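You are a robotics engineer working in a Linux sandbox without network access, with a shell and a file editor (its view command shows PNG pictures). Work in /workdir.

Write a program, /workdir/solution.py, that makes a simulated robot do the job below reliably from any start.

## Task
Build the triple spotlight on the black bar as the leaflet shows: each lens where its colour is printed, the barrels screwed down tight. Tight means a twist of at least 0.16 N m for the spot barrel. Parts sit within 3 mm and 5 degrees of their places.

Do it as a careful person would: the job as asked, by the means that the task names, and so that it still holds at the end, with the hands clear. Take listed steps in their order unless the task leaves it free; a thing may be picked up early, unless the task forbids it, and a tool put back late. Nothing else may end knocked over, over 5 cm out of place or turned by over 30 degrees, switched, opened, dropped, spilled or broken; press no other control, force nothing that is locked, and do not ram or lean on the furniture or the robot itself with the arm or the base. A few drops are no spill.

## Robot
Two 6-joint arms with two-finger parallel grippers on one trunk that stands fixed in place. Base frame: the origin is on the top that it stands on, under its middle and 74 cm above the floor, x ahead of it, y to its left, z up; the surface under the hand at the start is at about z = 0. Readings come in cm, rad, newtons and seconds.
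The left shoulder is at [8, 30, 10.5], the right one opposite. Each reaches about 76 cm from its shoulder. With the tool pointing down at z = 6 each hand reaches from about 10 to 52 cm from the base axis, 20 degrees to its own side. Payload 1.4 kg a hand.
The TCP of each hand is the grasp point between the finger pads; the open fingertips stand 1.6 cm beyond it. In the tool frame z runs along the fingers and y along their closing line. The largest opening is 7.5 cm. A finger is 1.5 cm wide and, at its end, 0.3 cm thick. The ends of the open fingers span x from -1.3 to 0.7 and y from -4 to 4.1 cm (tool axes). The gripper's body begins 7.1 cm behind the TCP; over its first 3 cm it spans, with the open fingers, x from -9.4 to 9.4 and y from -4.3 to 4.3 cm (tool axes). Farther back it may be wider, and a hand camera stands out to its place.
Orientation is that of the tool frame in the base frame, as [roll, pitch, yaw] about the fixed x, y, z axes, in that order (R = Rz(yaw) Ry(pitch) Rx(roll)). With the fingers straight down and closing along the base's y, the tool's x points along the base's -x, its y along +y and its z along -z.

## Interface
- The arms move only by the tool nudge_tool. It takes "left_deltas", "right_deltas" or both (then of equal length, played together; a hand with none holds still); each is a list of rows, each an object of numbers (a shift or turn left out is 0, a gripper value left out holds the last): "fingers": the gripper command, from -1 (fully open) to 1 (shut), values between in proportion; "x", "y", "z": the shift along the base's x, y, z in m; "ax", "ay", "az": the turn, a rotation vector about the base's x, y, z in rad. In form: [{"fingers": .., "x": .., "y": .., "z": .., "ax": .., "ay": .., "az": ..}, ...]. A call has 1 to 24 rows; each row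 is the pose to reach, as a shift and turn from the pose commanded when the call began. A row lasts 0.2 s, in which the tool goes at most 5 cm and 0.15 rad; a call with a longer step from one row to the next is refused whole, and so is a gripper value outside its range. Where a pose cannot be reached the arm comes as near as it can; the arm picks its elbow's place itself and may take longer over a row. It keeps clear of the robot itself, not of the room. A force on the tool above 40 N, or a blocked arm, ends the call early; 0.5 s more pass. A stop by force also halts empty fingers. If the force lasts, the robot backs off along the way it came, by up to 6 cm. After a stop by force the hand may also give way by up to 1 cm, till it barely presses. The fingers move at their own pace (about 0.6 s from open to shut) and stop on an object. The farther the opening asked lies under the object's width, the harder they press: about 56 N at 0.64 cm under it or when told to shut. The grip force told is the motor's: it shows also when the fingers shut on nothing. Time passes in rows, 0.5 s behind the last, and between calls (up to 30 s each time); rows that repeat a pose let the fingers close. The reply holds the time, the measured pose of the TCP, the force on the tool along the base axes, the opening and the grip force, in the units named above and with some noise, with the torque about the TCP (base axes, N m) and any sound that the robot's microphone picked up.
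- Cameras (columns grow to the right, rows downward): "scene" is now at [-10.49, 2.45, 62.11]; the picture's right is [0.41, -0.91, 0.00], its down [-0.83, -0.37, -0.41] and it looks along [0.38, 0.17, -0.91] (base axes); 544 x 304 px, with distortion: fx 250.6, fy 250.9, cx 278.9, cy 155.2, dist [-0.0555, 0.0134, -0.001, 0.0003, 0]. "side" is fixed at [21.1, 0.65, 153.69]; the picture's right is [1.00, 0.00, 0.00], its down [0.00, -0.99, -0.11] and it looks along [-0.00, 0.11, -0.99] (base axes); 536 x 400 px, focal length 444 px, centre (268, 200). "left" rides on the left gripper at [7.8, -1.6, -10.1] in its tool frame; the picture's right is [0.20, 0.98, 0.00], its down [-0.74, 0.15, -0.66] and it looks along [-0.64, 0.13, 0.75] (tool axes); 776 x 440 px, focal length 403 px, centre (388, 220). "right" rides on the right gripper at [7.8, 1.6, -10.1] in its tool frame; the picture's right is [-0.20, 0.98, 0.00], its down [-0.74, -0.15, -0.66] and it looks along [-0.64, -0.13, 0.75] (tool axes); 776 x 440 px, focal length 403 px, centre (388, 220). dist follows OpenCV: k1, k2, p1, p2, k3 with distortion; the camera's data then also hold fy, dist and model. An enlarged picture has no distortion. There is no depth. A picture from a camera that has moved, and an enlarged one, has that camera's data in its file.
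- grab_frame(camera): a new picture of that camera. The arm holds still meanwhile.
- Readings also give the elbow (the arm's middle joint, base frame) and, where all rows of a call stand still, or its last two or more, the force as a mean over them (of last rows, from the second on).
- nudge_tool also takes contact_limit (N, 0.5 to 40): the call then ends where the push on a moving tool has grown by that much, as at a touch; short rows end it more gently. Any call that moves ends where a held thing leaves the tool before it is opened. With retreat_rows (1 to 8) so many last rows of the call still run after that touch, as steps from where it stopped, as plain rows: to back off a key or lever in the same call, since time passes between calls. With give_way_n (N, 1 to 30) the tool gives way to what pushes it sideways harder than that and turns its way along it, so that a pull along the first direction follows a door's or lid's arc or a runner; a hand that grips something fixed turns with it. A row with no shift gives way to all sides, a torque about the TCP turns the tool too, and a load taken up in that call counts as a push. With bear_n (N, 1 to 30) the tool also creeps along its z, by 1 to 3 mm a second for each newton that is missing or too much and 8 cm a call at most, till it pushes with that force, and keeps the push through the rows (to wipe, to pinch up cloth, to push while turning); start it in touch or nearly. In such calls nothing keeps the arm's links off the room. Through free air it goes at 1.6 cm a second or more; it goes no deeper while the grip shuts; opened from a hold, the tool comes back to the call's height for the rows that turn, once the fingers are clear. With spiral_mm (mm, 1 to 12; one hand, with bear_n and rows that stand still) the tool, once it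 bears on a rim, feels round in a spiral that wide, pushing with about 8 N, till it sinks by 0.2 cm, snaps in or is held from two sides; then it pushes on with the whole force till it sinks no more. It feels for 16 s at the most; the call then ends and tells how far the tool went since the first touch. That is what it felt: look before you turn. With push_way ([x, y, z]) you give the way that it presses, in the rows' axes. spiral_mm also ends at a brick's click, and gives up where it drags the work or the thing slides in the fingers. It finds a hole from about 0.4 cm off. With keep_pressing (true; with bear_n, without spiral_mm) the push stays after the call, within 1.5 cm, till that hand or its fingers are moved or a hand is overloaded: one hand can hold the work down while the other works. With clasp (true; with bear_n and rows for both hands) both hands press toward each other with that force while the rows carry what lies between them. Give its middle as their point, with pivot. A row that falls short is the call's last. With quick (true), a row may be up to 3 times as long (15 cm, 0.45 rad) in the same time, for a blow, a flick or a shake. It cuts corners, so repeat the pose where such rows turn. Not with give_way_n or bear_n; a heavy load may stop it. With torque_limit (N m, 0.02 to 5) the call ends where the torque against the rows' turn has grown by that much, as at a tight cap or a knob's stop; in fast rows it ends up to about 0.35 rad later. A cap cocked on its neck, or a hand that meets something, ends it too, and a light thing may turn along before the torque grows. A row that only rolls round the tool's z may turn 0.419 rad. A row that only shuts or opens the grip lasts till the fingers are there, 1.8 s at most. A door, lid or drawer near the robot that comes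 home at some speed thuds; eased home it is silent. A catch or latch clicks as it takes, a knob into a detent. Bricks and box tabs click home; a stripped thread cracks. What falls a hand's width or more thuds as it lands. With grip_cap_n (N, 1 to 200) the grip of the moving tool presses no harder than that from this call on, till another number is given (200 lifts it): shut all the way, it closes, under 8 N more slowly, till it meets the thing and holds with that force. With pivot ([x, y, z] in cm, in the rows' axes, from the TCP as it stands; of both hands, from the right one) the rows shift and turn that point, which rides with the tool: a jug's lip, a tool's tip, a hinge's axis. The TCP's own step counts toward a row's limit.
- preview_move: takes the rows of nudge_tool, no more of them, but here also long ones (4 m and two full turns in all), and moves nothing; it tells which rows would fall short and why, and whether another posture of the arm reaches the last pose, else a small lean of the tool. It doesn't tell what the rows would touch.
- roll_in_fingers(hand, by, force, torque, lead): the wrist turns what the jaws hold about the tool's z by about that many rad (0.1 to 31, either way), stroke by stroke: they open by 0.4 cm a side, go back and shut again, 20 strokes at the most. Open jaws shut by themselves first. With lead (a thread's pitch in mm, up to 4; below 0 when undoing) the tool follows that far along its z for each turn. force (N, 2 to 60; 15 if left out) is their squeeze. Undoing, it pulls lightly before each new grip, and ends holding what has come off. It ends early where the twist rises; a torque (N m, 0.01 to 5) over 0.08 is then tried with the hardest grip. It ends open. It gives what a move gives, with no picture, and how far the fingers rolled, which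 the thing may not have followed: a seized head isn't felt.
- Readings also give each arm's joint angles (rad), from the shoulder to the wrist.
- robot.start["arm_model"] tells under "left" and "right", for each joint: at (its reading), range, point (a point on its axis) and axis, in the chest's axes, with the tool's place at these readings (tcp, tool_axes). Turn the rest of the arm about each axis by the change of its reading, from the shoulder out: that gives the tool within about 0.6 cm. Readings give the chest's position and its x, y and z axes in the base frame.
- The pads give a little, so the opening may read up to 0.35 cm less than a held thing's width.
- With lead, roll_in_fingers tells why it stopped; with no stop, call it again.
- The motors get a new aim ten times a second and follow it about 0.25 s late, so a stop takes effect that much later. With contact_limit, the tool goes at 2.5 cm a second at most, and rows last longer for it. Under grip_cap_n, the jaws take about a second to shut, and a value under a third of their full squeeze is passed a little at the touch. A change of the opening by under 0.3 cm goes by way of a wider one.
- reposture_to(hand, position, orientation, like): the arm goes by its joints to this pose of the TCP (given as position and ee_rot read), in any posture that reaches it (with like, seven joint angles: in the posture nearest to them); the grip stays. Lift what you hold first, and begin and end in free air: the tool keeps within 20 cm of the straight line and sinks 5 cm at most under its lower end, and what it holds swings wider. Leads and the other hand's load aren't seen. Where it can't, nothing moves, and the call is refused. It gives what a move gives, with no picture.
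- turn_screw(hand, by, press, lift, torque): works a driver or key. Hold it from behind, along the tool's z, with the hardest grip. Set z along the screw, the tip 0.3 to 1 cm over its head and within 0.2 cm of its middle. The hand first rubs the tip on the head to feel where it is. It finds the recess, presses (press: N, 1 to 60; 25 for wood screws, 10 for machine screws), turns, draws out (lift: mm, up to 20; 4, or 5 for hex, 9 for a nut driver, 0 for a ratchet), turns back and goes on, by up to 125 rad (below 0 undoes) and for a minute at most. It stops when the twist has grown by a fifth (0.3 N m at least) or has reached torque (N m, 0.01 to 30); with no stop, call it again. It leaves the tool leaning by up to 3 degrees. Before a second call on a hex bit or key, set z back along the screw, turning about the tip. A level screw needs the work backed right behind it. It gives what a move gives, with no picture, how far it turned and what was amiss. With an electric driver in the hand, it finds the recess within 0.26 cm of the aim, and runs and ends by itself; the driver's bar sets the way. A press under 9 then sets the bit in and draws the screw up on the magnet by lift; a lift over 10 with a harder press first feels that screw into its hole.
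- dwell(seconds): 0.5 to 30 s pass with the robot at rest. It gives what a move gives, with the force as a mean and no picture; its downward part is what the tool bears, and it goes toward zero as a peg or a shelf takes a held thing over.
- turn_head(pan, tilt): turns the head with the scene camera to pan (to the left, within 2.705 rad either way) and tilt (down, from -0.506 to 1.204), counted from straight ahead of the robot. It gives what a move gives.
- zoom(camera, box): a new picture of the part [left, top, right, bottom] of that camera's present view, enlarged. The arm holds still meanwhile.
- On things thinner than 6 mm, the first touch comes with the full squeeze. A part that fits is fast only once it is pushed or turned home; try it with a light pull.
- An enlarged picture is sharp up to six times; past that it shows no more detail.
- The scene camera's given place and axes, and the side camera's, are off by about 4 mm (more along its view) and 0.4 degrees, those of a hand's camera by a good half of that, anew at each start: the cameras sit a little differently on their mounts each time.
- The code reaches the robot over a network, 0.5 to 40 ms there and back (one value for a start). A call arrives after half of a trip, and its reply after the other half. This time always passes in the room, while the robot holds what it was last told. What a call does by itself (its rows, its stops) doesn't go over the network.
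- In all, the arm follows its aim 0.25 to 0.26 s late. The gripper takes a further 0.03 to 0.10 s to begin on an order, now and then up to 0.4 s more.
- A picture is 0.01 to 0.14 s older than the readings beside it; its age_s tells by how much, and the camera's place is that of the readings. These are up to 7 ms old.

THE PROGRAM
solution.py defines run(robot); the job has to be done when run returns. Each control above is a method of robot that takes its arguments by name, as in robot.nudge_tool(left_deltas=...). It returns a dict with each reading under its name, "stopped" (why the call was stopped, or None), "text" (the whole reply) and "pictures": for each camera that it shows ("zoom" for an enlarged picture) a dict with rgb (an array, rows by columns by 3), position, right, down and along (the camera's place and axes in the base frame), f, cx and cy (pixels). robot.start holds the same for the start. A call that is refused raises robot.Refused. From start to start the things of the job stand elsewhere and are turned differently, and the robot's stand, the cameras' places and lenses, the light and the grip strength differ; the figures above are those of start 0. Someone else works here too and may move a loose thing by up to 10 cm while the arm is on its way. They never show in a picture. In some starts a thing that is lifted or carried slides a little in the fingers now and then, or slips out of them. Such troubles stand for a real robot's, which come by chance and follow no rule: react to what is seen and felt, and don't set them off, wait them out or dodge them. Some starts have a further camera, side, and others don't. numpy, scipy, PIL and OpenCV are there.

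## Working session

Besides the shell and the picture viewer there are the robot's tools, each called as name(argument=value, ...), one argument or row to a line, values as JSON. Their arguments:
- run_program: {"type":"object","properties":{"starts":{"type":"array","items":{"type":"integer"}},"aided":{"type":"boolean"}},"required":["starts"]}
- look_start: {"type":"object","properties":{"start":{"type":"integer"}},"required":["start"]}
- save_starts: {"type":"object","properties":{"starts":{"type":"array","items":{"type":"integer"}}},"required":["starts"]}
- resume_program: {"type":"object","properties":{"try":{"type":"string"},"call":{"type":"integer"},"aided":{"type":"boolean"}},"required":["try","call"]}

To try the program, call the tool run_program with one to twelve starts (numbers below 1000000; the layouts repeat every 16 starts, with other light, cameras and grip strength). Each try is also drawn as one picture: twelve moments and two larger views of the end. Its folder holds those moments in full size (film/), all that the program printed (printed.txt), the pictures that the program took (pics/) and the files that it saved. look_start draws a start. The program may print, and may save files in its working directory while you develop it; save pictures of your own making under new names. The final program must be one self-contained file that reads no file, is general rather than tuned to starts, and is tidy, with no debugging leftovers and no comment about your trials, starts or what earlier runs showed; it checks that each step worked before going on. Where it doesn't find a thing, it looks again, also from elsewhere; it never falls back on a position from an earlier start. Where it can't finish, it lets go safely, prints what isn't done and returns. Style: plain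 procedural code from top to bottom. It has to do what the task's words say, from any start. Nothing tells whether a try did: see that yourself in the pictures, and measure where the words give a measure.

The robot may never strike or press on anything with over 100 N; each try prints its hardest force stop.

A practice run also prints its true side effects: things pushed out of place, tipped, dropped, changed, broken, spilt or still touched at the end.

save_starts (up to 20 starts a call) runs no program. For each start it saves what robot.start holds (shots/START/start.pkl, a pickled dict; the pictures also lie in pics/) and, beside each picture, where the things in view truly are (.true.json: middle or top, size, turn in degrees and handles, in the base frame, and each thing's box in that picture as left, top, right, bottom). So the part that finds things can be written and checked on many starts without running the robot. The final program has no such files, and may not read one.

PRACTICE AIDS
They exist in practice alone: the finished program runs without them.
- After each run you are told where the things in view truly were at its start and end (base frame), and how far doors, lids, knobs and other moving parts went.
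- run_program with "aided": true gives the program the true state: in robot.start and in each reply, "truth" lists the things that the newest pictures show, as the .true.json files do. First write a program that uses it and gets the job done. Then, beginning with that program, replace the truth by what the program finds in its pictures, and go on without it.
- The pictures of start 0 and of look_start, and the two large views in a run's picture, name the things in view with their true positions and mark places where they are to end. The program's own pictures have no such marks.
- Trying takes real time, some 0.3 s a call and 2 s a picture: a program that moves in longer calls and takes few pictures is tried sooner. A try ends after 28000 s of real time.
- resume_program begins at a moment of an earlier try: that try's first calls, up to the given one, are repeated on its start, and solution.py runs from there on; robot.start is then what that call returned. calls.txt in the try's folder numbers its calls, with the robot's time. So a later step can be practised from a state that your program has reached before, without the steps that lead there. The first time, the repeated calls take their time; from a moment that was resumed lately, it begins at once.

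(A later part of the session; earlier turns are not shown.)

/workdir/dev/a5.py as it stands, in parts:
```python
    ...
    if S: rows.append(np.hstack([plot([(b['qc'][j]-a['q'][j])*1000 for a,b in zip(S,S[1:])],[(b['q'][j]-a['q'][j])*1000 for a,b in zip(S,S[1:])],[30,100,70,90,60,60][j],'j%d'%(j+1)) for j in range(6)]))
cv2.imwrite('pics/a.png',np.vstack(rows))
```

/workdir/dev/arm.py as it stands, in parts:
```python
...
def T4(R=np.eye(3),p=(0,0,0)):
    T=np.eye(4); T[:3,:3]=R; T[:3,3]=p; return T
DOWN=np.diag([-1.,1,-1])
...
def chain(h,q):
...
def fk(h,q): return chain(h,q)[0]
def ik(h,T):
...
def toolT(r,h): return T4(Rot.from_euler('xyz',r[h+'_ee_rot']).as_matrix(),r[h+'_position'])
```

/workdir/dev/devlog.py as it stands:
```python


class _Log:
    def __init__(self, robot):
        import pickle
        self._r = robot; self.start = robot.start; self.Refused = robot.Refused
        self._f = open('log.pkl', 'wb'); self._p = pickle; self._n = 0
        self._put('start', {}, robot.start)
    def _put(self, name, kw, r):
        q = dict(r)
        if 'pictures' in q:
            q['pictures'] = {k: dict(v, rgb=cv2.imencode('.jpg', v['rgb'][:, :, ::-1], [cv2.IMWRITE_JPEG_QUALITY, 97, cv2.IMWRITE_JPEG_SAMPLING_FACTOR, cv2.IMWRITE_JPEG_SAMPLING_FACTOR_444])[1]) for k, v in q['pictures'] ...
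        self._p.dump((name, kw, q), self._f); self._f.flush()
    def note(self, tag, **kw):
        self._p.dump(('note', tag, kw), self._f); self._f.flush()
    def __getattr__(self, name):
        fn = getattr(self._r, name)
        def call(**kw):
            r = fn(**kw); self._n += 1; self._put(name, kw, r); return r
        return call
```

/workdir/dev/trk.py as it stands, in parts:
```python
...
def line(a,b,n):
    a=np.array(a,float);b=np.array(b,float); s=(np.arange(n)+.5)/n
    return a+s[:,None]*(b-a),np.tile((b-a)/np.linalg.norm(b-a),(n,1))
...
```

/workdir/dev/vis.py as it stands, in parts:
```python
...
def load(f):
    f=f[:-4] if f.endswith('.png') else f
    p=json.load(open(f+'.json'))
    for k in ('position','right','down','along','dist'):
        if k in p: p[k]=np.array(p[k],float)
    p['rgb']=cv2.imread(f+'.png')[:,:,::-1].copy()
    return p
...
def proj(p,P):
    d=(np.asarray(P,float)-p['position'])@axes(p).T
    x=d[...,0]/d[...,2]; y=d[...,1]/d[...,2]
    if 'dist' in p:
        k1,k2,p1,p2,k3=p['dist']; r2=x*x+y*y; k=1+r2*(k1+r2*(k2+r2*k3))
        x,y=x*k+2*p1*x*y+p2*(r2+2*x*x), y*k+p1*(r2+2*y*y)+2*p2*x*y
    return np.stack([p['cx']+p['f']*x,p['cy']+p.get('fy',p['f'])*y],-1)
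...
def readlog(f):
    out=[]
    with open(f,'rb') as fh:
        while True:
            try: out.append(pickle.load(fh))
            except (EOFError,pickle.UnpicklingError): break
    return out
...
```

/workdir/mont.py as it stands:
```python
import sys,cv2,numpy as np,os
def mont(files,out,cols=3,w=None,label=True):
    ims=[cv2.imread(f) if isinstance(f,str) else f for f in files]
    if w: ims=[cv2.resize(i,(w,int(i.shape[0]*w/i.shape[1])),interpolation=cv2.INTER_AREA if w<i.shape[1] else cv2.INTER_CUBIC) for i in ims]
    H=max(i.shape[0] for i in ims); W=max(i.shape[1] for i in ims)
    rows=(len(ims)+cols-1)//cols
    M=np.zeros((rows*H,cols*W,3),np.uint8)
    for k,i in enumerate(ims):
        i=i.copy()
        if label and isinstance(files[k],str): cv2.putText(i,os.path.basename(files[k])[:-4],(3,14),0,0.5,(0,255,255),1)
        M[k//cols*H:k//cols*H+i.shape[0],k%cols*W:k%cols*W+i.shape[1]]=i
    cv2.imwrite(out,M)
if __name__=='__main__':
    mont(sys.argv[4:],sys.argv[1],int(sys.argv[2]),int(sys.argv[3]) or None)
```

```bash
cd /workdir && python3 - <<'E'
import pickle,numpy as np,sys
sys.path.insert(0,'dev')
from arm import *
np.set_printoptions(precision=3,suppress=True,linewidth=200)
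for s in range(16):
    d=pickle.load(open(f'shots/{s}/start.pkl','rb'))
    o=[]
    for h,sg in (('left',[-1,1,1,1,-1,-1]),('right',[1]*6)):
        r=d[h+'_joint angles']; q=np.array([r[0],r[1],r[3],r[4],r[5]-np.pi/2,r[6]])*sg
        o+=list((fk(h,q)[:3,3]-d[h+'_position']))
    if s<4 or np.abs(o).max()>.1: print(s,np.array(o),d['chest position'],d['left_position'])
print(d['arm_model']['left'])
E
cat > dev/e5.py <<'E'
QC={}
def rows(h,qs,fingers=1):
    T0=fk(h,QC[h]); out=[]
    for q in qs:
        T=fk(h,q); w=Rot.from_matrix(T[:3,:3]@T0[:3,:3].T).as_rotvec()
        out.append(dict(zip(['x','y','z','ax','ay','az','fingers'],np.r_[(T[:3,3]-T0[:3,3])/100,w,fingers].tolist())))
    QC[h]=np.array(qs[-1]); return {h+'_deltas':out}
def run(robot):
    robot=_Log(robot); rng=np.random.default_rng(1); h='left'; P=[33,31,6]
    np.set_printoptions(precision=2,suppress=True,linewidth=200)
    def post(P):
        T=T4(DOWN,P); r=robot.reposture_to(hand=h,position=P,orientation=Rot.from_matrix(T[:3,:3]).as_euler('xyz').tolist()); QC[h]=ik(h,T); return r
    def do(qs,tag,**kw):
        r=robot.nudge_tool(**rows(h,qs),**kw); robot.note(tag,h=h,qc=QC[h],q=ik(h,toolT(r,h)),F=r[h+'_force'],M=r[h+'_wrist_torque'])
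        if tag!='rnd': print(tag,r['time'],fk(h,QC[h])[:3,3],r[h+'_position'],r[h+'_force'],r[h+'_wrist_torque'],r['stopped'],(QC[h]-ik(h,toolT(r,h)))*1000)
        return r
    def at(z): return ik(h,T4(DOWN,[33,31,z]))
    post(P); do([at(6)]*4,'shut')
    for z in (4,3,2,1,0,-1,-2,-3): do([at(z)]*3,'down')
    q0=at(-3)
    for i in range(24): do([q0+rng.uniform(-1,1,6)*[.015,.015,.015,.03,.03,.03]]*3,'rnd')
    do([at(z) for z in (-1,2,5,6,6)],'up')
    r=do([at(z) for z in (4,2,0,-2,-4)],'limit',contact_limit=4); print(r['text'])
    do([QC[h]]*3,'still')
    do([ik(h,T4(DOWN,fk(h,QC[h])[:3,3]+[0,0,z])) for z in (2,4,4,4)],'up4')
    r=post([33,31,2.5]); print('post',r['time'],r[h+'_position'])
    r=do([QC[h]]*6,'bear',bear_n=6); print(r['text'])
    r=do([QC[h]]*6,'bear',bear_n=12)
    do([QC[h]]*3,'still')
    do([ik(h,T4(DOWN,fk(h,QC[h])[:3,3]+[0,0,z])) for z in (2,4,4,4)],'up4')
    r=post([33,31,2.5]); print('post',r['time'],r[h+'_position'])
    r=do([QC[h]]*6,'spiral',bear_n=10,spiral_mm=4); print(r['text'])
    do([ik(h,T4(DOWN,fk(h,QC[h])[:3,3]+[0,0,z])) for z in (2,4,4,4)],'up4')
E
cat dev/arm.py dev/devlog.py dev/e5.py > solution.py
```

```text
0 [ 0.028  0.006  0.006  0.032  0.005 -0.029] [-0.01, 0.0, 10.51] [39.87, 29.2, 11.76]
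1 [-0.026  0.027 -0.028 -0.036 -0.024 -0.041] [-0.01, 0.0, 10.5] [39.89, 29.2, 11.5]
2 [ 0.007  0.003 -0.02  -0.026  0.01   0.024] [-0.0, -0.01, 10.5] [40.0, 29.17, 11.52]
3 [-0.011 -0.003 -0.032 -0.001 -0.061  0.006] [0.0, -0.01, 10.49] [39.92, 29.21, 11.56]
{'at': [0.01222, 0.43145, 0.0, 1.36589, 1.34443, 1.55282, 0.01798], 'range': [[-2.58309, 3.01942], [-1.53589, 2.05949], [0.0, 0.0], [0.03491, 3.05433], [-1.53589, 1.53589], [0.03491, 3.10669], [-2.05949, 2.05949]], 'point': [[6.0, 30.0, -4.09], [8.0, 29.97, 0.0], [8.0, 29.97, 0.0], [19.04, 29.84, 23.98], [44.26, 29.53, 24.33], [48.21, 29.48, 16.93], [44.26, 29.47, 13.4]], 'axis': [[0.0, 0.0, -1.0], [0.0123, 0.9999, 0.0], [0.0, 0.0, 0.0], [0.0123, 0.9999, 0.0], [0.0123, 0.9999, 0.0], [0.9999, -0.0123, -0.0001], [0.0003, 0.018, 0.9998]], 'slides': [False, False, False, False, False, False, False], 'tcp': [39.85, 29.21, 0.3], 'tool_axes': [[-1.0, -0.0057, 0.0004], [-0.0057, 0.9998, -0.018], [-0.0003, -0.018, -0.9998]]}
```

run_program(
  starts=[9],
  aided=true,
)

```text
start 9: the program ran to its end; ended at 74 s after 46 calls; force stops 0; side effects: none; picture: runs/010_start9/film.png
truly, at the start (base frame, cm): ceiling bar middle [33.2, 6.1, 1.7], turned 90.0 degrees; heat sink middle [13.3, 10.8, 1.8], turned -142.0 degrees; led module middle [42.4, 35.0, 0.6], turned -67.0 degrees; reflector cup middle [19.3, 19.5, 1.2], turned 18.0 degrees; amber lens middle [43.7, -11.9, 0.6], turned -137.0 degrees; heat sink middle [19.4, 52.1, 1.8], turned 160.0 degrees; led module middle [34.3, 46.4, 0.6], turned 169.0 degrees; reflector cup middle [19.3, 33.3, 1.2], turned -142.0 degrees; white lens middle [39.3, -46.7, 0.6], turned -99.0 degrees; heat sink middle [22.4, 7.5, 1.8], turned 4.0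 degrees; led module middle [51.2, 41.2, 0.6], turned -107.0 degrees; reflector cup middle [63.0, 32.1, 1.2], turned 144.0 degrees; blue lens middle [20.9, -16.8, 0.6], turned 111.0 degrees; spot barrel middle [10.6, -4.4, 3.5], turned 28.0 degrees; spot barrel middle [44.6, -36.3, 3.5], turned -141.0 degrees; spot barrel middle [20.6, -41.0, 3.5], turned -60.0 degrees
truly, at the end (base frame, cm): ceiling bar middle [33.2, 6.1, 1.7], turned 90.0 degrees; heat sink middle [13.3, 10.8, 1.8], turned -142.0 degrees; led module middle [42.4, 35.0, 0.6], turned -67.0 degrees; reflector cup middle [19.3, 19.5, 1.2], turned 18.0 degrees; amber lens middle [43.7, -11.9, 0.6], turned -137.0 degrees; heat sink middle [19.4, 52.1, 1.8], turned 160.0 degrees; led module middle [34.3, 46.4, 0.6], turned 169.0 degrees; reflector cup middle [19.3, 33.3, 1.2], turned -142.0 degrees; white lens middle [39.3, -46.7, 0.6], turned -99.0 degrees; heat sink middle [22.4, 7.5, 1.8], turned 4.0 degrees; led module middle [51.2, 41.2, 0.6], turned -107.0 degrees; reflector cup middle [63.0, 32.1, 1.2], turned 144.0 degrees; blue lens middle [20.9, -16.8, 0.6], turned 111.0 degrees; spot barrel middle [10.6, -4.4, 3.5], turned 28.0 degrees; spot barrel middle [44.6, -36.3, 3.5], turned -141.0 degrees; spot barrel middle [20.6, -41.0, 3.5], turned -60.0 degrees
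_position: [33.07, 30.68, 1.57]
left_ee_rot: [-3.124, 0.005, -3.133]
left_force: [1.4, -0.5, 3.6]
left_mean force: [0.01, -0.17, 1.67]
left_wrist_torque: [-0.04, 0.05, 0.04]
left_grip_width: 0.0
left_gripper_force: 37.5
left_joint angles: [-0.033, 0.246, 0.0, 1.995, 0.897, 1.552, -0.024]
left_elbow: [14.41, 30.29, 36.09]
right_position: [39.99, -29.3, 12.32]
right_ee_rot: [3.124, -0.004, 3.133]
right_force: [-0.5, 0.3, -0.6]
right_mean force: [-0.06, 0.03, 0.0]
right_wrist_torque: [0.01, -0.02, -0.02]
right_grip_width: 7.49
right_gripper_force: 0.1
right_joint angles: [0.01, 0.442, 0.0, 1.29, 1.412, 1.553, 0.019]
right_elbow: [19.32, -29.9, 34.42]
left joints allow a turn about the tool's z of: [2.094, -2.094]
chest position: [-0.01, -0.03, 10.51]
chest axes: [[1.0, 0.0, 0.0], [0.0, 1.0, 0.0], [0.0, 0.0, 1.0]]
head pan, tilt: [0.077, 0.967]
bear 51.2 [33.  31.   2.5] [33.07, 30.68, 1.52] [1.4, -0.5, 14.3] [-0.02, 0.14, 0.03] None [ -0.32 -13.04 -24.99  42.61 -17.71   8.27]
still 52.4 [33.  31.   2.5] [33.07, 30.68, 1.52] [1.0, -0.6, 15.1] [0.02, 0.14, 0.04] None [ -1.38 -13.09 -24.94  42.55 -19.71   7.21]
up4 53.7 [33.  31.   6.5] [32.86, 30.65, 2.6] [-0.7, -0.1, -2.0] [-0.04, -0.12, 0.05] None [  0.17 -57.29 -95.5  134.37 -18.17   8.76]
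post 54.5 [32.96, 30.64, 2.53]
spiral 72.8 [33.  31.   2.5] [32.98, 30.72, 1.54] [0.5, -1.7, 9.3] [-0.06, 0.07, 0.08] None [ -1.25   4.9  -44.06  59.63 -18.2    2.34]
time: 72.8
left_position: [32.98, 30.72, 1.54]
left_ee_rot: [-3.124, 0.021, -3.138]
left_force: [0.5, -1.7, 9.3]
left_mean force: [0.49, -0.85, 8.95]
left_wrist_torque: [-0.06, 0.07, 0.08]
left_grip_width: 0.0
left_gripper_force: 37.5
left_joint angles: [-0.033, 0.23, 0.0, 2.012, 0.88, 1.552, -0.03]
left_elbow: [14.0, 30.31, 36.21]
right_position: [39.99, -29.3, 12.32]
right_ee_rot: [3.124, -0.004, 3.133]
right_force: [-0.1, 0.9, 0.0]
right_mean force: [0.05, 0.03, 0.03]
right_wrist_torque: [-0.01, -0.02, -0.02]
right_grip_width: 7.49
right_gripper_force: 0.2
right_joint angles: [0.01, 0.442, 0.0, 1.29, 1.412, 1.553, 0.019]
right_elbow: [19.32, -29.9, 34.42]
left joints allow a turn about the tool's z of: [2.094, -2.094]
the left tool went since the first touch: [-0.03, 0.0, 0.01]
chest position: [-0.01, -0.03, 10.51]
chest axes: [[1.0, 0.0, 0.0001], [0.0, 1.0, 0.0001], [-0.0001, -0.0001, 1.0]]
head pan, tilt: [0.077, 0.967]
up4 74.2 [33.  31.   6.5] [32.42, 30.82, 3.38] [-0.6, -1.0, -2.0] [-0.06, -0.05, 0.03] None [ -5.23 -30.09 -96.25 108.65 -18.98  -3.64]
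```

```bash
cd /workdir && grep -E "^(shut|down|up|limit|still|post|bear|spiral)" runs/010_start9/printed.txt | cut -c1-220; python3 - <<'E'
import sys; sys.path.insert(0,'dev')
from vis import readlog
from arm import *
np.set_printoptions(precision=2,suppress=True,linewidth=200)
L=readlog('runs/010_start9/log.pkl')
N=[r for n,k,r in L if n=='note' and k in('rnd','down')]
E=np.array([r['qc']-r['q'] for r in N]); Tq=np.array([-chain('left',r['q'])[1].T@np.r_[np.array(r['F'])/100,r['M']] for r in N])
for j in range(6):
    A=np.c_[E[:,j],np.ones(len(E))]; x=np.linalg.lstsq(A,Tq[:,j],rcond=None)[0]; print(j,x,(Tq[:,j]-A@x).std(),Tq[:,j].std())
print(np.c_[E*1000,Tq][:16])
E
```

```text
shut 2.9 [33. 31.  6.] [32.79, 30.6, 5.75] [3.5, 0.3, 0.5] [-0.04, 0.05, 0.07] None [  3.74 -25.2   13.88 -22.01 -14.88  10.34]
down 4.0 [33. 31.  4.] [32.82, 30.62, 4.29] [2.2, -1.1, 0.7] [0.0, 0.09, -0.01] None [  2.94  -4.64  14.72 -26.43 -15.23   9.53]
down 5.2 [33. 31.  3.] [33.11, 30.61, 3.69] [-0.5, -0.5, 0.9] [-0.06, 0.06, -0.01] None [  4.36   8.2   19.49 -24.97 -13.65  10.95]
down 6.4 [33. 31.  2.] [33.14, 30.63, 2.85] [0.1, -1.0, 1.4] [-0.05, 0.08, 0.01] None [  3.67  16.84  17.05 -24.18 -13.81  10.26]
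down 7.6 [33. 31.  1.] [33.08, 30.64, 1.86] [0.3, 0.2, 1.9] [-0.04, 0.07, 0.05] None [  3.47  17.58  16.27 -27.16 -13.75   9.06]
down 8.7 [33. 31. -0.] [33.11, 30.65, 1.55] [1.2, -0.5, 8.2] [-0.02, 0.05, -0.01] None [  3.15  30.99  29.96 -52.26 -13.8    8.74]
down 9.9 [33. 31. -1.] [33.12, 30.65, 1.51] [0.7, -0.6, 17.0] [0.0, 0.09, -0.01] None [  3.16  48.96  49.56 -89.84 -13.8    8.75]
down 11.0 [33. 31. -2.] [33.12, 30.65, 1.46] [1.3, -0.2, 25.2] [0.01, 0.17, 0.07] None [   3.02   68.54   67.02 -126.86  -13.79    9.62]
down 12.2 [33. 31. -3.] [32.89, 30.64, 1.26] [0.8, -0.7, 30.6] [0.03, 0.16, 0.05] None [   3.24   86.87   78.11 -165.28  -13.59    9.83]
up 41.3 [33. 31.  6.] [32.9, 30.64, 4.89] [-0.4, -0.2, -1.8] [-0.06, -0.07, 0.02] None [  0.48 -20.89 -23.09  29.55 -18.27   9.07]
limit 44.4 [33. 31. -4.] [32.89, 30.59, 1.59] [0.2, 0.0, 1.5] [0.03, 0.03, -0.02] stopped in row 4 (left hand): the force on the tool changed by as much as was asked; the commanded pose now lies on the row's line, as far
still 45.6 [33. 31. -4.] [32.89, 30.59, 1.6] [-0.8, 0.2, 1.7] [-0.05, -0.01, -0.01] None [   0.78  119.98   96.73 -212.17  -20.7     9.36]
up4 46.9 [33. 31.  0.] [32.95, 30.54, 4.71] [-0.9, -0.3, -2.6] [-0.01, -0.02, 0.01] None [   2.35   63.61  119.97 -193.07  -21.38    8.94]
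post 47.7 [32.63, 30.64, 3.33]
bear 49.5 [33.  31.   2.5] [33.07, 30.68, 1.57] [1.4, -0.5, 3.6] [-0.04, 0.05, 0.04] None [ -0.32 -12.24 -23.83  40.66 -17.71   8.27]
bear 51.2 [33.  31.   2.5] [33.07, 30.68, 1.52] [1.4, -0.5, 14.3] [-0.02, 0.14, 0.03] None [ -0.32 -13.04 -24.99  42.61 -17.71   8.27]
still 52.4 [33.  31.   2.5] [33.07, 30.68, 1.52] [1.0, -0.6, 15.1] [0.02, 0.14, 0.04] None [ -1.38 -13.09 -24.94  42.55 -19.71   7.21]
up4 53.7 [33.  31.   6.5] [32.86, 30.65, 2.6] [-0.7, -0.1, -2.0] [-0.04, -0.12, 0.05] None [  0.17 -57.29 -95.5  134.37 -18.17   8.76]
post 54.5 [32.96, 30.64, 2.53]
spiral 72.8 [33.  31.   2.5] [32.98, 30.72, 1.54] [0.5, -1.7, 9.3] [-0.06, 0.07, 0.08] None [ -1.25   4.9  -44.06  59.63 -18.2    2.34]
up4 74.2 [33.  31.   6.5] [32.42, 30.82, 3.38] [-0.6, -1.0, -2.0] [-0.06, -0.05, 0.03] None [ -5.23 -30.09 -96.25 108.65 -18.98  -3.64]
0 [43.98  0.04] 0.16848638826526838 0.2987083739369531
1 [84.69 -0.3 ] 0.4325374543687236 2.5031925329997797
2 [88.35 -1.03] 0.3406255167511433 1.7715938678339147
3 [11.6  0.3] 0.21556198399203802 0.613021425758478
4 [ 4.05 -0.09] 0.15840932793645543 0.16527435118960937
5 [4.21 0.03] 0.0432569140160357 0.06920997023825357
[[   2.94   -4.64   14.72  -26.43  -15.23    9.53    0.32    0.22    0.74    0.4    -0.19    0.04]
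 [   4.36    8.2    19.49  -24.97  -13.65   10.95    0.14    0.13   -0.05   -0.22   -0.14    0.01]
 [   3.67   16.84   17.05  -24.18  -13.81   10.26    0.26    0.28    0.21   -0.12   -0.22    0.06]
 [   3.47   17.58   16.27  -27.16  -13.75    9.06   -0.1     0.43    0.39   -0.08   -0.01    0.04]
 [   3.15   30.99   29.96  -52.26  -13.8     8.74    0.15    2.12    1.9    -0.11   -0.12    0.02]
 [   3.16   48.96   49.56  -89.84  -13.8     8.75    0.18    4.24    3.33   -0.64   -0.12    0.03]
 [   3.02   68.54   67.02 -126.86  -13.79    9.62   -0.01    6.28    4.99   -0.91   -0.06    0.1 ]
 [   3.24   86.87   78.11 -165.28  -13.59    9.83    0.14    7.53    5.74   -1.32   -0.13    0.1 ]
 [   2.09   92.74   71.05 -139.35  -24.76    3.72    0.49    7.43    5.16   -1.71   -0.35    0.09]
 [  12.29   88.44   77.22 -190.6    -0.49   11.34    0.56    7.55    5.44   -1.71   -0.34    0.09]
 [  -0.62   92.41   71.44 -166.2   -35.5     3.27    0.26    7.61    5.24   -1.83   -0.23    0.1 ]
 [  -0.78   91.35   74.76 -167.31  -15.8    33.37    0.28    7.72    6.12   -1.18   -0.27    0.18]
 [  16.09   95.34   69.8  -167.93  -34.03   32.03    0.83    7.74    5.52   -1.68   -0.56    0.25]
 [   3.48   87.15   71.58 -138.41   -9.16   27.44    0.09    7.36    5.68   -1.22   -0.12    0.13]
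 [  -5.35   90.89   69.65 -178.72   -9.38   22.02   -0.44    7.27    5.     -1.73    0.14    0.08]
 [   6.12   89.21   77.52 -153.62  -15.22   17.92    0.39    7.59    5.97   -1.15   -0.27    0.11]]
```

```bash
cd /workdir && grep -m1 -o "the commanded pose now lies.*" runs/010_start9/printed.txt | cut -c1-300; python3 - <<'E'
import sys; sys.path.insert(0,'dev'); sys.path.insert(0,'.')
from vis import *
from mont import mont
ims=[]
for s in range(16):
    p=load(f'shots/{s}/pics/000_scene')
    xs=np.arange(95,25,-.33); ys=np.arange(70,-70,-.33)
    p=load(f'shots/{s}/pics/000_side')
    X,Y=np.meshgrid(xs,ys,indexing='ij'); uv=proj(p,np.stack([X,Y,0*X],-1)).astype(np.float32)-.5
    im=cv2.remap(p['rgb'],uv[...,0],uv[...,1],cv2.INTER_CUBIC)[:,:,::-1].copy()
    for x in (50,60,70): cv2.line(im,(0,int((95-x)/.33)),(12,int((95-x)/.33)),(0,255,255))
    cv2.putText(im,str(s),(3,14),0,.5,(0,255,255)); ims.append(im)
mont(ims,'pics/a.png',4)
E
```

```text
the commanded pose now lies on the row's line, as far along as the tool got [   0.78  119.82   96.5  -211.78  -20.7     9.36]
```

View /workdir/pics/a.png

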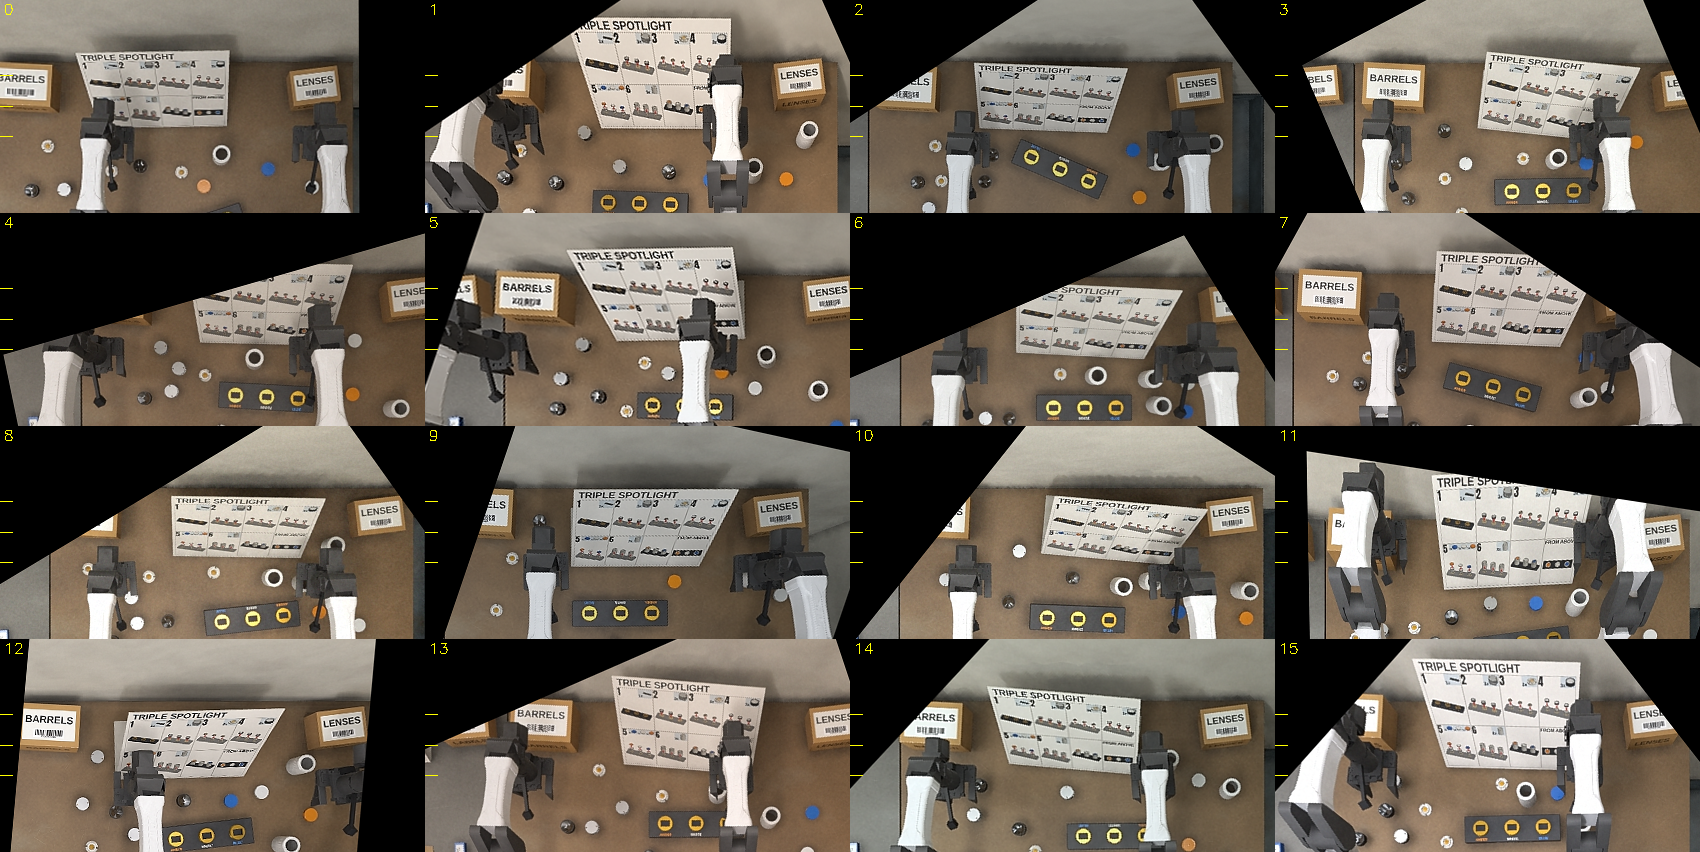

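```bash
mkdir -p /workdir/src && cd /workdir && cat > src/10_head.py <<'E'
"""Builds the triple spotlight: heat sinks, LED modules, reflector cups, lenses, barrels.

The head camera maps the table. Each grasp and each insertion is then steered by the hand's
camera, which fits edge models of the parts, and is checked by another look afterwards.
Lengths are in cm, angles in rad, poses are 4 x 4 matrices in the base frame.
"""
import itertools

import cv2
import numpy as np
from scipy.spatial.transform import Rotation

HANDS = ("left", "right")
UP = np.array([0.0, 0.0, 1.0])

# The arm: joint ranges, and how far friction keeps each joint behind its command.
LOW = np.array([-2.58, -1.536, 0.035, -1.536, -1.536, -2.06])
HIGH = np.array([2.58, 2.06, 3.054, 1.536, 1.536, 2.06])
LAG_RISING = np.array([0.0087, 0.017, 0.018, 0.024, 0.018, 0.014])
LAG_FALLING = np.array([0.0087, 0.026, 0.018, 0.024, 0.018, 0.014])
READING_SIGNS = {"left": np.array([-1, 1, 1, 1, -1, -1]), "right": np.ones(6)}
WRIST_TO_TCP = np.array([4.4, 0.0, 16.63])

# A finger's outline in the tool frame: x, distance outward from the pad, z.
FINGER_INNER = np.array([[0.6, 0, 1.48], [-0.51, 0, 1.48], [-1.73, 0, 0.13], [-4.99, 0.23, -3.4]])
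FINGER_OUTER = np.array([[0.6, 0.26, 1.48], [0.6, 0.75, -1.24], [0.6, 2.15, -4.6]])

# The parts, each in a frame at the middle of its underside.
# solids: cylinders (radius, bottom, top); rings: circular edges (radius, height);
# tip: height of the fingertips in the grasp; seat: its height when fitted; depth: how far it slides in.
PARTS = {
    "sink": dict(solids=[(2.1, 1.0, 2.8)], rings=[(2.08, 2.79), (2.1, 2.6), (2.1, 1.0)],
                 tip=1.45, seat=2.4, depth=1.0),
    "led": dict(solids=[(2.0, 0.0, 0.6), (1.35, 0.6, 1.2)],
                rings=[(2.0, 0.6), (2.0, 0.0), (1.35, 0.6), (1.35, 1.2), (1.04, 1.2)],
                tip=0.14, seat=5.2, depth=0.8),
    "cup": dict(solids=[(2.2, 0.5, 2.3)], rings=[(1.96, 2.3), (2.2, 2.3), (2.2, 0.5)],
                tip=1.0, seat=5.9, depth=0.5),
    "lens": dict(solids=[(2.2, 0.4, 1.2)], rings=[(2.12, 1.2), (2.2, 1.115), (2.2, 0.4)],
                 tip=0.56, seat=7.8, depth=0.4),
    "barrel": dict(solids=[(2.8, 0.0, 7.0)], rings=[(1.93, 7.0), (2.78, 7.0), (2.8, 0.0)],
                   tip=4.8, seat=2.4, depth=6.6),
}
SEATS = (-10.0, 0.0, 10.0)
PIN_OFFSET, PIN_RADIUS = 1.7, 0.2
NOTCH_HALF_WIDTH, NOTCH_ROOT = 0.26, 1.45
BAR_HALF_LENGTH, BAR_HALF_WIDTH, BAR_TOP = 15.4, 4.2, 2.4
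COLLAR_RADIUS, COLLAR_TOP, POCKET = 2.33, 3.4, (1.54, 1.04)

ARMS = {}


E
cat > src/20_geom.py <<'E'
# ---------------------------------------------------------------- geometry

def turn(vector):
    return cv2.Rodrigues(np.array(vector, float))[0]


def turn_vector(matrix):
    return Rotation.from_matrix(matrix[:3, :3]).as_rotvec()


def pose(position=(0, 0, 0), rotation=np.eye(3)):
    matrix = np.eye(4)
    matrix[:3, :3], matrix[:3, 3] = rotation, position
    return matrix


def upright(position, yaw=0.0):
    return pose(position, turn([0, 0, yaw]))


def inverse(matrix):
    return np.linalg.inv(matrix)


def carry(matrix, points):
    return np.asarray(points, float) @ matrix[:3, :3].T + matrix[:3, 3]


def raised(matrix, height):
    return pose(UP * height) @ matrix


def about(point, rotation):
    return pose(point - rotation @ point, rotation)


def yaw_of(matrix):
    return np.arctan2(matrix[1, 0] - matrix[0, 1], matrix[0, 0] + matrix[1, 1])


def lean_of(matrix):
    return np.arccos(np.clip(matrix[2, 2], -1, 1))


def wrapped(angle, period=2 * np.pi):
    return (angle + period / 2) % period - period / 2


def unit(vectors):
    return vectors / np.maximum(np.linalg.norm(vectors, axis=-1, keepdims=True), 1e-9)


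def tool_pose(hand, joints):
    """Forward kinematics."""
    rotation = turn([0, 0, joints[0]])
    position = ARMS[hand]["shoulder"] + rotation @ [2.0, 0, 0]
    for angle, link in zip(joints[1:4], ([0, 0, 26.4], [-6.0, 0, 24.5], [0, 0, 7.4])):
        rotation = rotation @ turn([0, angle, 0])
        position = position + rotation @ link
    rotation = rotation @ turn([joints[4], 0, 0]) @ turn([0, 0, joints[5]])
    return pose(position + rotation @ WRIST_TO_TCP, rotation)


def joints_for(hand, tool):
    """Inverse kinematics, elbow up; None where the arm is too short."""
    wrist = carry(tool, -WRIST_TO_TCP) - ARMS[hand]["shoulder"]
    swing = np.arctan2(wrist[1], wrist[0])
    local = turn([0, 0, -swing]) @ tool[:3, :3]
    pitch = np.arctan2(local[0, 2], local[2, 2]) % (2 * np.pi)
    out = np.hypot(wrist[0], wrist[1]) - 2.0 - 7.4 * np.sin(pitch)
    high = wrist[2] - 7.4 * np.cos(pitch)
    upper, fore = 26.4, np.hypot(6.0, 24.5)
    cosine = (out ** 2 + high ** 2 - upper ** 2 - fore ** 2) / (2 * upper * fore)
    if abs(cosine) > 1:
        return None
    bend = np.arccos(cosine)
    shoulder = np.arctan2(out, high) - np.arctan2(fore * np.sin(bend), upper + fore * cosine)
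    elbow = bend + np.arctan2(6.0, 24.5)
    return np.array([swing, shoulder, elbow, pitch - shoulder - elbow,
                     -np.arcsin(np.clip(local[1, 2], -1, 1)), np.arctan2(local[1, 0], local[1, 1])])


def joint_room(hand, joints):
    """How far the joints are from the nearest end of their ranges."""
    if joints is None:
        return -1.0
    read = joints - ARMS[hand]["bias"]
    return min((read - LOW).min(), (HIGH - read).min())


def tool_now(hand):
    return tool_pose(hand, ARMS[hand]["read"] + ARMS[hand]["bias"])


def pointing(heading, tilt=0.0):
    """Fingers down, their camera looking toward the heading, and leaning that way by the tilt."""
    return turn([0, 0, heading]) @ turn([0, -tilt, 0]) @ np.diag([-1.0, 1.0, -1.0])


def bearing(hand, point):
    offset = point[:2] - ARMS[hand]["shoulder"][:2]
    return np.arctan2(offset[1], offset[0])


E
cat > src/30_track.py <<'E'
# ---------------------------------------------------------------- edge models and their fit to a picture

def circle(radius, height, centre=0.0, count=56):
    """An edge is an array of rows: a point and the direction of the edge there."""
    angle = (np.arange(count) + 0.5) * 2 * np.pi / count
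    cos, sin = np.cos(angle), np.sin(angle)
    return np.c_[centre + radius * cos, radius * sin, np.full(count, height), -sin, cos, 0 * cos]


def segment(start, end, count):
    start, end = np.array(start, float), np.array(end, float)
    share = np.linspace(0.1, 0.9, count)[:, None]
    return np.c_[start + share * (end - start), np.tile(unit(end - start), (count, 1))]


def flanks(radius, bottom, top, eye, centre=0.0, count=5):
    """The two straight outlines of a standing cylinder."""
    toward = np.arctan2(eye[1], eye[0] - centre)
    spread = np.arccos(min(1.0, radius / np.hypot(eye[1], eye[0] - centre)))
    feet = [(centre + radius * np.cos(a), radius * np.sin(a)) for a in (toward - spread, toward + spread)]
    return np.vstack([segment((x, y, bottom), (x, y, top), count) for x, y in feet])


def keyed_edges(kind, eye):
    """The edges that show how a part is turned: a sink's pins, an LED's notches."""
    edges = []
    for side in (-1, 1):
        if kind == "sink":
            edges.append(flanks(PIN_RADIUS, 2.8, 3.35, eye, side * PIN_OFFSET, 6))
        if kind == "led":
            root, rim = side * NOTCH_ROOT, side * 1.98
            edges.append(segment((root, -NOTCH_HALF_WIDTH, 0.6), (root, NOTCH_HALF_WIDTH, 0.6), 4))
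            for y in (-NOTCH_HALF_WIDTH, NOTCH_HALF_WIDTH):
                edges += [segment((root, y, 0.6), (rim, y, 0.6), 6), segment((rim, y, 0), (rim, y, 0.6), 4)]
    return edges


def bar_edges(eye):
    edges = []
    for x in SEATS:
        edges += [circle(COLLAR_RADIUS, COLLAR_TOP, x, 40), circle(2.42, BAR_TOP, x, 40)]
        corners = [(x + i * POCKET[0], j * POCKET[1], COLLAR_TOP) for i, j in ((1, 1), (-1, 1), (-1, -1), (1, -1))]
        edges += [segment(a, b, 7) for a, b in zip(corners, corners[1:] + corners[:1])]
    for side in (-1, 1):
        y, x = side * BAR_HALF_WIDTH, side * BAR_HALF_LENGTH
        height = 0.0 if side * eye[1] > 6 else BAR_TOP - 0.1
        edges.append(segment((-17, y, height), (17, y, height), 50))
        height = 0.0 if side * eye[0] > 17 else BAR_TOP - 0.1
        edges.append(segment((x, -4, height), (x, 4, height), 12))
    return edges


def edges_of(kind, eye):
    if kind == "bar":
        return np.vstack(bar_edges(eye))
    rings = np.vstack([circle(radius, height) for radius, height in PARTS[kind]["rings"]])
    if kind == "led":
        rings = rings[(np.abs(rings[:, 1]) > NOTCH_HALF_WIDTH + 0.05) | (np.abs(rings[:, 0]) < 1.5)]
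    return np.vstack([rings] + [flanks(*solid, eye) for solid in PARTS[kind]["solids"]] + keyed_edges(kind, eye))


def solids_of(kind, placed):
    if kind == "bar":
        return [(placed @ pose((x, 0, 0)), COLLAR_RADIUS, BAR_TOP, COLLAR_TOP) for x in SEATS]
    return [(placed, *solid) for solid in PARTS[kind]["solids"]]


def hidden(points, eye, solids, margin):
    """Which points lie behind one of the cylinders, these being grown by the margin."""
    result = np.zeros(len(points), bool)
    for placed, radius, bottom, top in solids:
        start = carry(inverse(placed), points)
        ray = carry(inverse(placed), eye) - start
        ends = (np.array([[bottom - margin], [top + margin]]) - start[:, 2]) / ray[:, 2]
        first, last = np.maximum(ends.min(0), 0), np.minimum(ends.max(0), 1)
        nearest = -(start[:, :2] * ray[:, :2]).sum(1) / np.maximum((ray[:, :2] ** 2).sum(1), 1e-9)
        closest = start[:, :2] + np.clip(nearest, first, np.maximum(first, last))[:, None] * ray[:, :2]
        result |= (first < last) & (np.linalg.norm(closest, axis=1) < radius + margin)
    return result


def project(view, points):
    local = carry(inverse(view["pose"]), points)
    return local[..., :2] / np.maximum(local[..., 2:], 0.5) * view["f"] + view["centre"]


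def sample(image, pixels):
    pixels = np.clip(pixels - 0.5, -1e4, 1e4).astype(np.float32)
    return cv2.remap(image, pixels[..., 0], pixels[..., 1], cv2.INTER_LINEAR, borderMode=cv2.BORDER_REPLICATE)


def in_frame(view, pixels, border=3):
    return ((pixels > border) & (pixels < np.array(view["rgb"].shape[1::-1]) - border)).all(-1)


def finger_points(width, side):
    outline = np.vstack([FINGER_INNER, [[-8.5, 0.3, -6.5], [-8.5, 3.0, -6.5]], FINGER_OUTER, [[0.6, 0, -6.5]]])
    return (outline + [0, width / 2, 0]) * [1, side, 1]


def behind_fingers(view, points):
    result = np.zeros(len(points), bool)
    if "tool" not in view:
        return result
    pixels = project(view, points)
    across = carry(inverse(view["tool"]), points)[:, 1]
    for side in (-1, 1):
        hull = cv2.convexHull(project(view, carry(view["tool"], finger_points(view["width"], side))).astype(np.float32))
        for index in np.flatnonzero(side * across > view["width"] / 2 + 0.15):
            result[index] |= cv2.pointPolygonTest(hull, tuple(pixels[index].tolist()), True) > -view["f"] * 0.01
    return result


def visible_edges(view, group, placed, blockers=()):
    """The edges in view, in the base frame, of a rigid group of (kind, pose within the group)."""
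    eye = view["pose"][:3, 3]
    edges, own = [], []
    for kind, local in group:
        member = placed @ local
        rows = finger_edges(view["width"]) if kind == "fingers" else edges_of(kind, carry(inverse(member), eye))
        edges.append(np.c_[carry(member, rows[:, :3]), rows[:, 3:] @ member[:3, :3].T])
        own += [] if kind == "fingers" else solids_of(kind, member)
    edges = np.vstack(edges)
    others = [solid for kind, member in blockers for solid in solids_of(kind, member)]
    points = edges[:, :3]
    unseen = hidden(points, eye, own, -0.04) | hidden(points, eye, others, 0.12) | behind_fingers(view, points)
    return edges[~unseen & in_frame(view, project(view, points))]


def finger_edges(width):
    edges = []
    for side, outline in itertools.product((-1, 1), (FINGER_INNER, FINGER_OUTER)):
        corners = (outline + [0, width / 2, 0]) * [1, side, 1]
        edges += [segment(a, b, 14) for a, b in zip(corners, corners[1:])]
    return np.vstack(edges)


def edge_pixels(view, edges):
    """Where the edges lie in the picture, and their unit normals there."""
    pixels = project(view, edges[:, :3])
    along = unit(project(view, edges[:, :3] + 0.01 * edges[:, 3:]) - pixels)
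    return pixels, np.c_[along[:, 1], -along[:, 0]]


def direction_field(rgb, blur):
    """Per pixel, the direction of the edge as a doubled angle, its length near 1 on a clear edge."""
    image = cv2.GaussianBlur(np.sqrt(rgb.astype(np.float32)), (0, 0), blur)
    dx, dy = cv2.Sobel(image, -1, 1, 0) * blur / 8, cv2.Sobel(image, -1, 0, 1) * blur / 8
    strength = np.sqrt((dx * dx + dy * dy).sum(2))
    field = np.dstack([(dx * dx - dy * dy).sum(2), 2 * (dx * dy).sum(2)])
    return field / ((strength + 1e-6) * (strength + 0.35))[..., None]


def agreement(field, pixels, normals):
    values = sample(field, pixels)
    return (values[..., 0] * (normals[:, 0] ** 2 - normals[:, 1] ** 2)
            + values[..., 1] * 2 * normals[:, 0] * normals[:, 1]).mean(-1)


def pixels_per_cm(view, point):
    return view["f"] / max(carry(inverse(view["pose"]), point)[2], 1.0)


def search_shift(view, group, placed, reach, depth_reach, blockers=()):
    """Shifts a group across and along the line of sight to where its edges agree best with the picture."""
    edges = visible_edges(view, group, placed, blockers)
    if len(edges) < 20:
        return placed
    edges = edges[::len(edges) // 160 + 1]
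    middle = edges[:, :3].mean(0)
    step = max(reach / 20, 0.05)
    field = direction_field(view["rgb"], max(1.0, 0.7 * step * pixels_per_cm(view, middle)))
    sight = unit(middle - view["pose"][:3, 3])
    across = unit(np.cross(sight, view["pose"][:3, 1]))
    grid = np.arange(-reach, reach + 1e-6, step)
    plane = (grid[:, None, None] * across + grid[None, :, None] * np.cross(sight, across)).reshape(-1, 3)
    normals = edge_pixels(view, edges)[1]
    best, best_shift = -np.inf, None
    for depth in np.linspace(-depth_reach, depth_reach, 2 * int(depth_reach / 0.45) + 3):
        shifts = plane + depth * sight
        scores = agreement(field, project(view, edges[None, :, :3] + shifts[:, None]), normals)
        scores -= 0.02 * (plane ** 2).sum(1) / reach ** 2
        if scores.max() > best:
            best, best_shift = scores.max(), shifts[scores.argmax()]
    return pose(best_shift) @ placed


def search_yaw(view, kind, placed, reach=np.pi / 2):
    """Turns a sink or an LED to where its pins or notches agree best with the picture."""
    if kind not in ("sink", "led"):
        return placed
    eye = view["pose"][:3, 3]
    field = direction_field(view["rgb"], max(1.0, 0.04 * pixels_per_cm(view, placed[:3, 3])))
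    options, scores = [placed @ upright((0, 0, 0), yaw) for yaw in np.arange(-reach, reach, 0.025)], []
    for option in options:
        rows = np.vstack(keyed_edges(kind, carry(inverse(option), eye)))
        edges = np.c_[carry(option, rows[:, :3]), rows[:, 3:] @ option[:3, :3].T]
        edges = edges[~hidden(edges[:, :3], eye, solids_of(kind, option), -0.04)]
        pixels, normals = edge_pixels(view, edges)
        scores.append(agreement(field, pixels[None], normals)[0] * len(edges))
    return options[int(np.argmax(scores))]


def edge_offsets(image, pixels, normals, reach):
    """Along each normal, how far off the likeliest edge lies, and how clear it is."""
    steps = np.arange(-reach - 1, reach + 1.01, 0.5)
    line = pixels[:, None] + steps[None, :, None] * normals[:, None]
    along = np.c_[-normals[:, 1], normals[:, 0]][:, None]
    profile = sum(sample(image, line + k * along) for k in (-1.5, 0, 1.5)) / 3
    slope = np.linalg.norm(profile[:, 2:] - profile[:, :-2], axis=2)
    before, here, after = slope[:, :-2], slope[:, 1:-1], slope[:, 2:]
    score = np.where((here >= after) & (here > before), np.sqrt(here) * np.exp(-(steps[2:-2] / reach) ** 2), 0)
    pick = np.arange(len(pixels)), score.argmax(1)
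    curve = np.minimum(before[pick] - 2 * here[pick] + after[pick], -1e-9)
    offsets = steps[2:-2][pick[1]] + np.clip(0.25 * (before[pick] - after[pick]) / curve, -0.5, 0.5)
    return offsets, np.clip(here[pick] / 0.35, 0, 1) ** 2 * (score.max(1) > 0)


def fit_edges(view, group, placed, spread, blockers=(), reach=0.25):
    """Refines the pose of a group. The spread tells how far its place, lean and yaw may be off.

    Returns the pose and the share of the edges in view that the picture confirms.
    """
    image = cv2.GaussianBlur(np.sqrt(view["rgb"].astype(np.float32)), (0, 0), 1.0)
    edges = visible_edges(view, group, placed, blockers)
    if len(edges) < 20:
        return placed, 0.0
    anchor = carry(inverse(placed), edges[:, :3].mean(0))
    scale = pixels_per_cm(view, carry(placed, anchor))
    stiffness = np.diag(1 / np.array(spread)[[0, 0, 0, 1, 1, 2]] ** 2)
    moved, confirmed = np.zeros(6), 0.0
    for window in np.maximum(np.geomspace(reach, 0.04, 8) * scale, 2.0):
        edges = visible_edges(view, group, placed, blockers)
        if len(edges) < 20:
            return placed, 0.0
        pixels, normals = edge_pixels(view, edges)
        offsets, clarity = edge_offsets(image, pixels, normals, window)
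        local = carry(inverse(view["pose"]), edges[:, :3])
        pull = np.c_[normals, -(normals * local[:, :2]).sum(1) / local[:, 2]] * view["f"] / local[:, 2:]
        pull = pull @ view["pose"][:3, :3].T @ placed[:3, :3]
        jacobian = np.c_[pull, np.cross(carry(inverse(placed), edges[:, :3]) - anchor, pull)]
        step, noise = np.zeros(6), max(1.0, 0.025 * scale)
        for softness in (0.8, 0.5, 0.35, 0.3, 0.3):
            weights = clarity / (1 + ((offsets - jacobian @ step) / (softness * window)) ** 2) ** 2 / noise ** 2
            step = np.linalg.solve(jacobian.T @ (jacobian * weights[:, None]) + stiffness,
                                   jacobian.T @ (weights * offsets) - stiffness @ moved)
        moved += step
        placed = placed @ pose(step[:3]) @ about(anchor, turn(step[3:]))
        confirmed = np.mean((clarity > 0.25) & (np.abs(offsets - jacobian @ step) < 0.6 * window))
    return placed, confirmed


E
python3 - <<'E'
import json
a=json.load(open('/workdir/runs/006_start9/pics/004_left.json'));b=json.load(open('/workdir/runs/006_start9/pics/005_zoom.json'));print(a);print(b)
a=json.load(open('/workdir/runs/003_start9/pics/002_scene.json'));b=json.load(open('/workdir/runs/003_start9/pics/003_zoom.json'));print(a);print(b)
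E
```

```text
{'position': [39.38, 26.75, 8.53], 'right': [-0.2794, 0.9483, -0.1506], 'down': [0.1307, 0.1929, 0.9725], 'along': [0.9512, 0.252, -0.1779], 'f': 403.4, 'cx': 388.0, 'cy': 220.0, 'age_s': 0.043}
{'position': [39.5, 26.73, 8.5], 'right': [-0.2782, 0.9483, -0.1527], 'down': [0.1243, 0.1932, 0.9732], 'along': [0.9525, 0.2519, -0.1717], 'f': 1739.2, 'cx': 418.2, 'cy': 431.2, 'age_s': 0.026}
{'position': [-8.96, 0.37, 63.08], 'right': [0.0514, -0.9987, 0.0], 'down': [-0.8397, -0.0432, -0.5413], 'along': [0.5406, 0.0278, -0.8408], 'f': 258.9, 'cx': 278.9, 'cy': 155.2, 'fy': 259.2, 'dist': [-0.0555, 0.0134, -0.001, 0.0003, 0], 'model': 'radial', 'age_s': 0.047}
{'position': [-8.96, 0.37, 63.08], 'right': [0.0514, -0.9987, 0.0], 'down': [-0.8397, -0.0432, -0.5413], 'along': [0.5406, 0.0278, -0.8408], 'f': 1985.7, 'cx': 371.4, 'cy': 239.2, 'age_s': 0.054}
```

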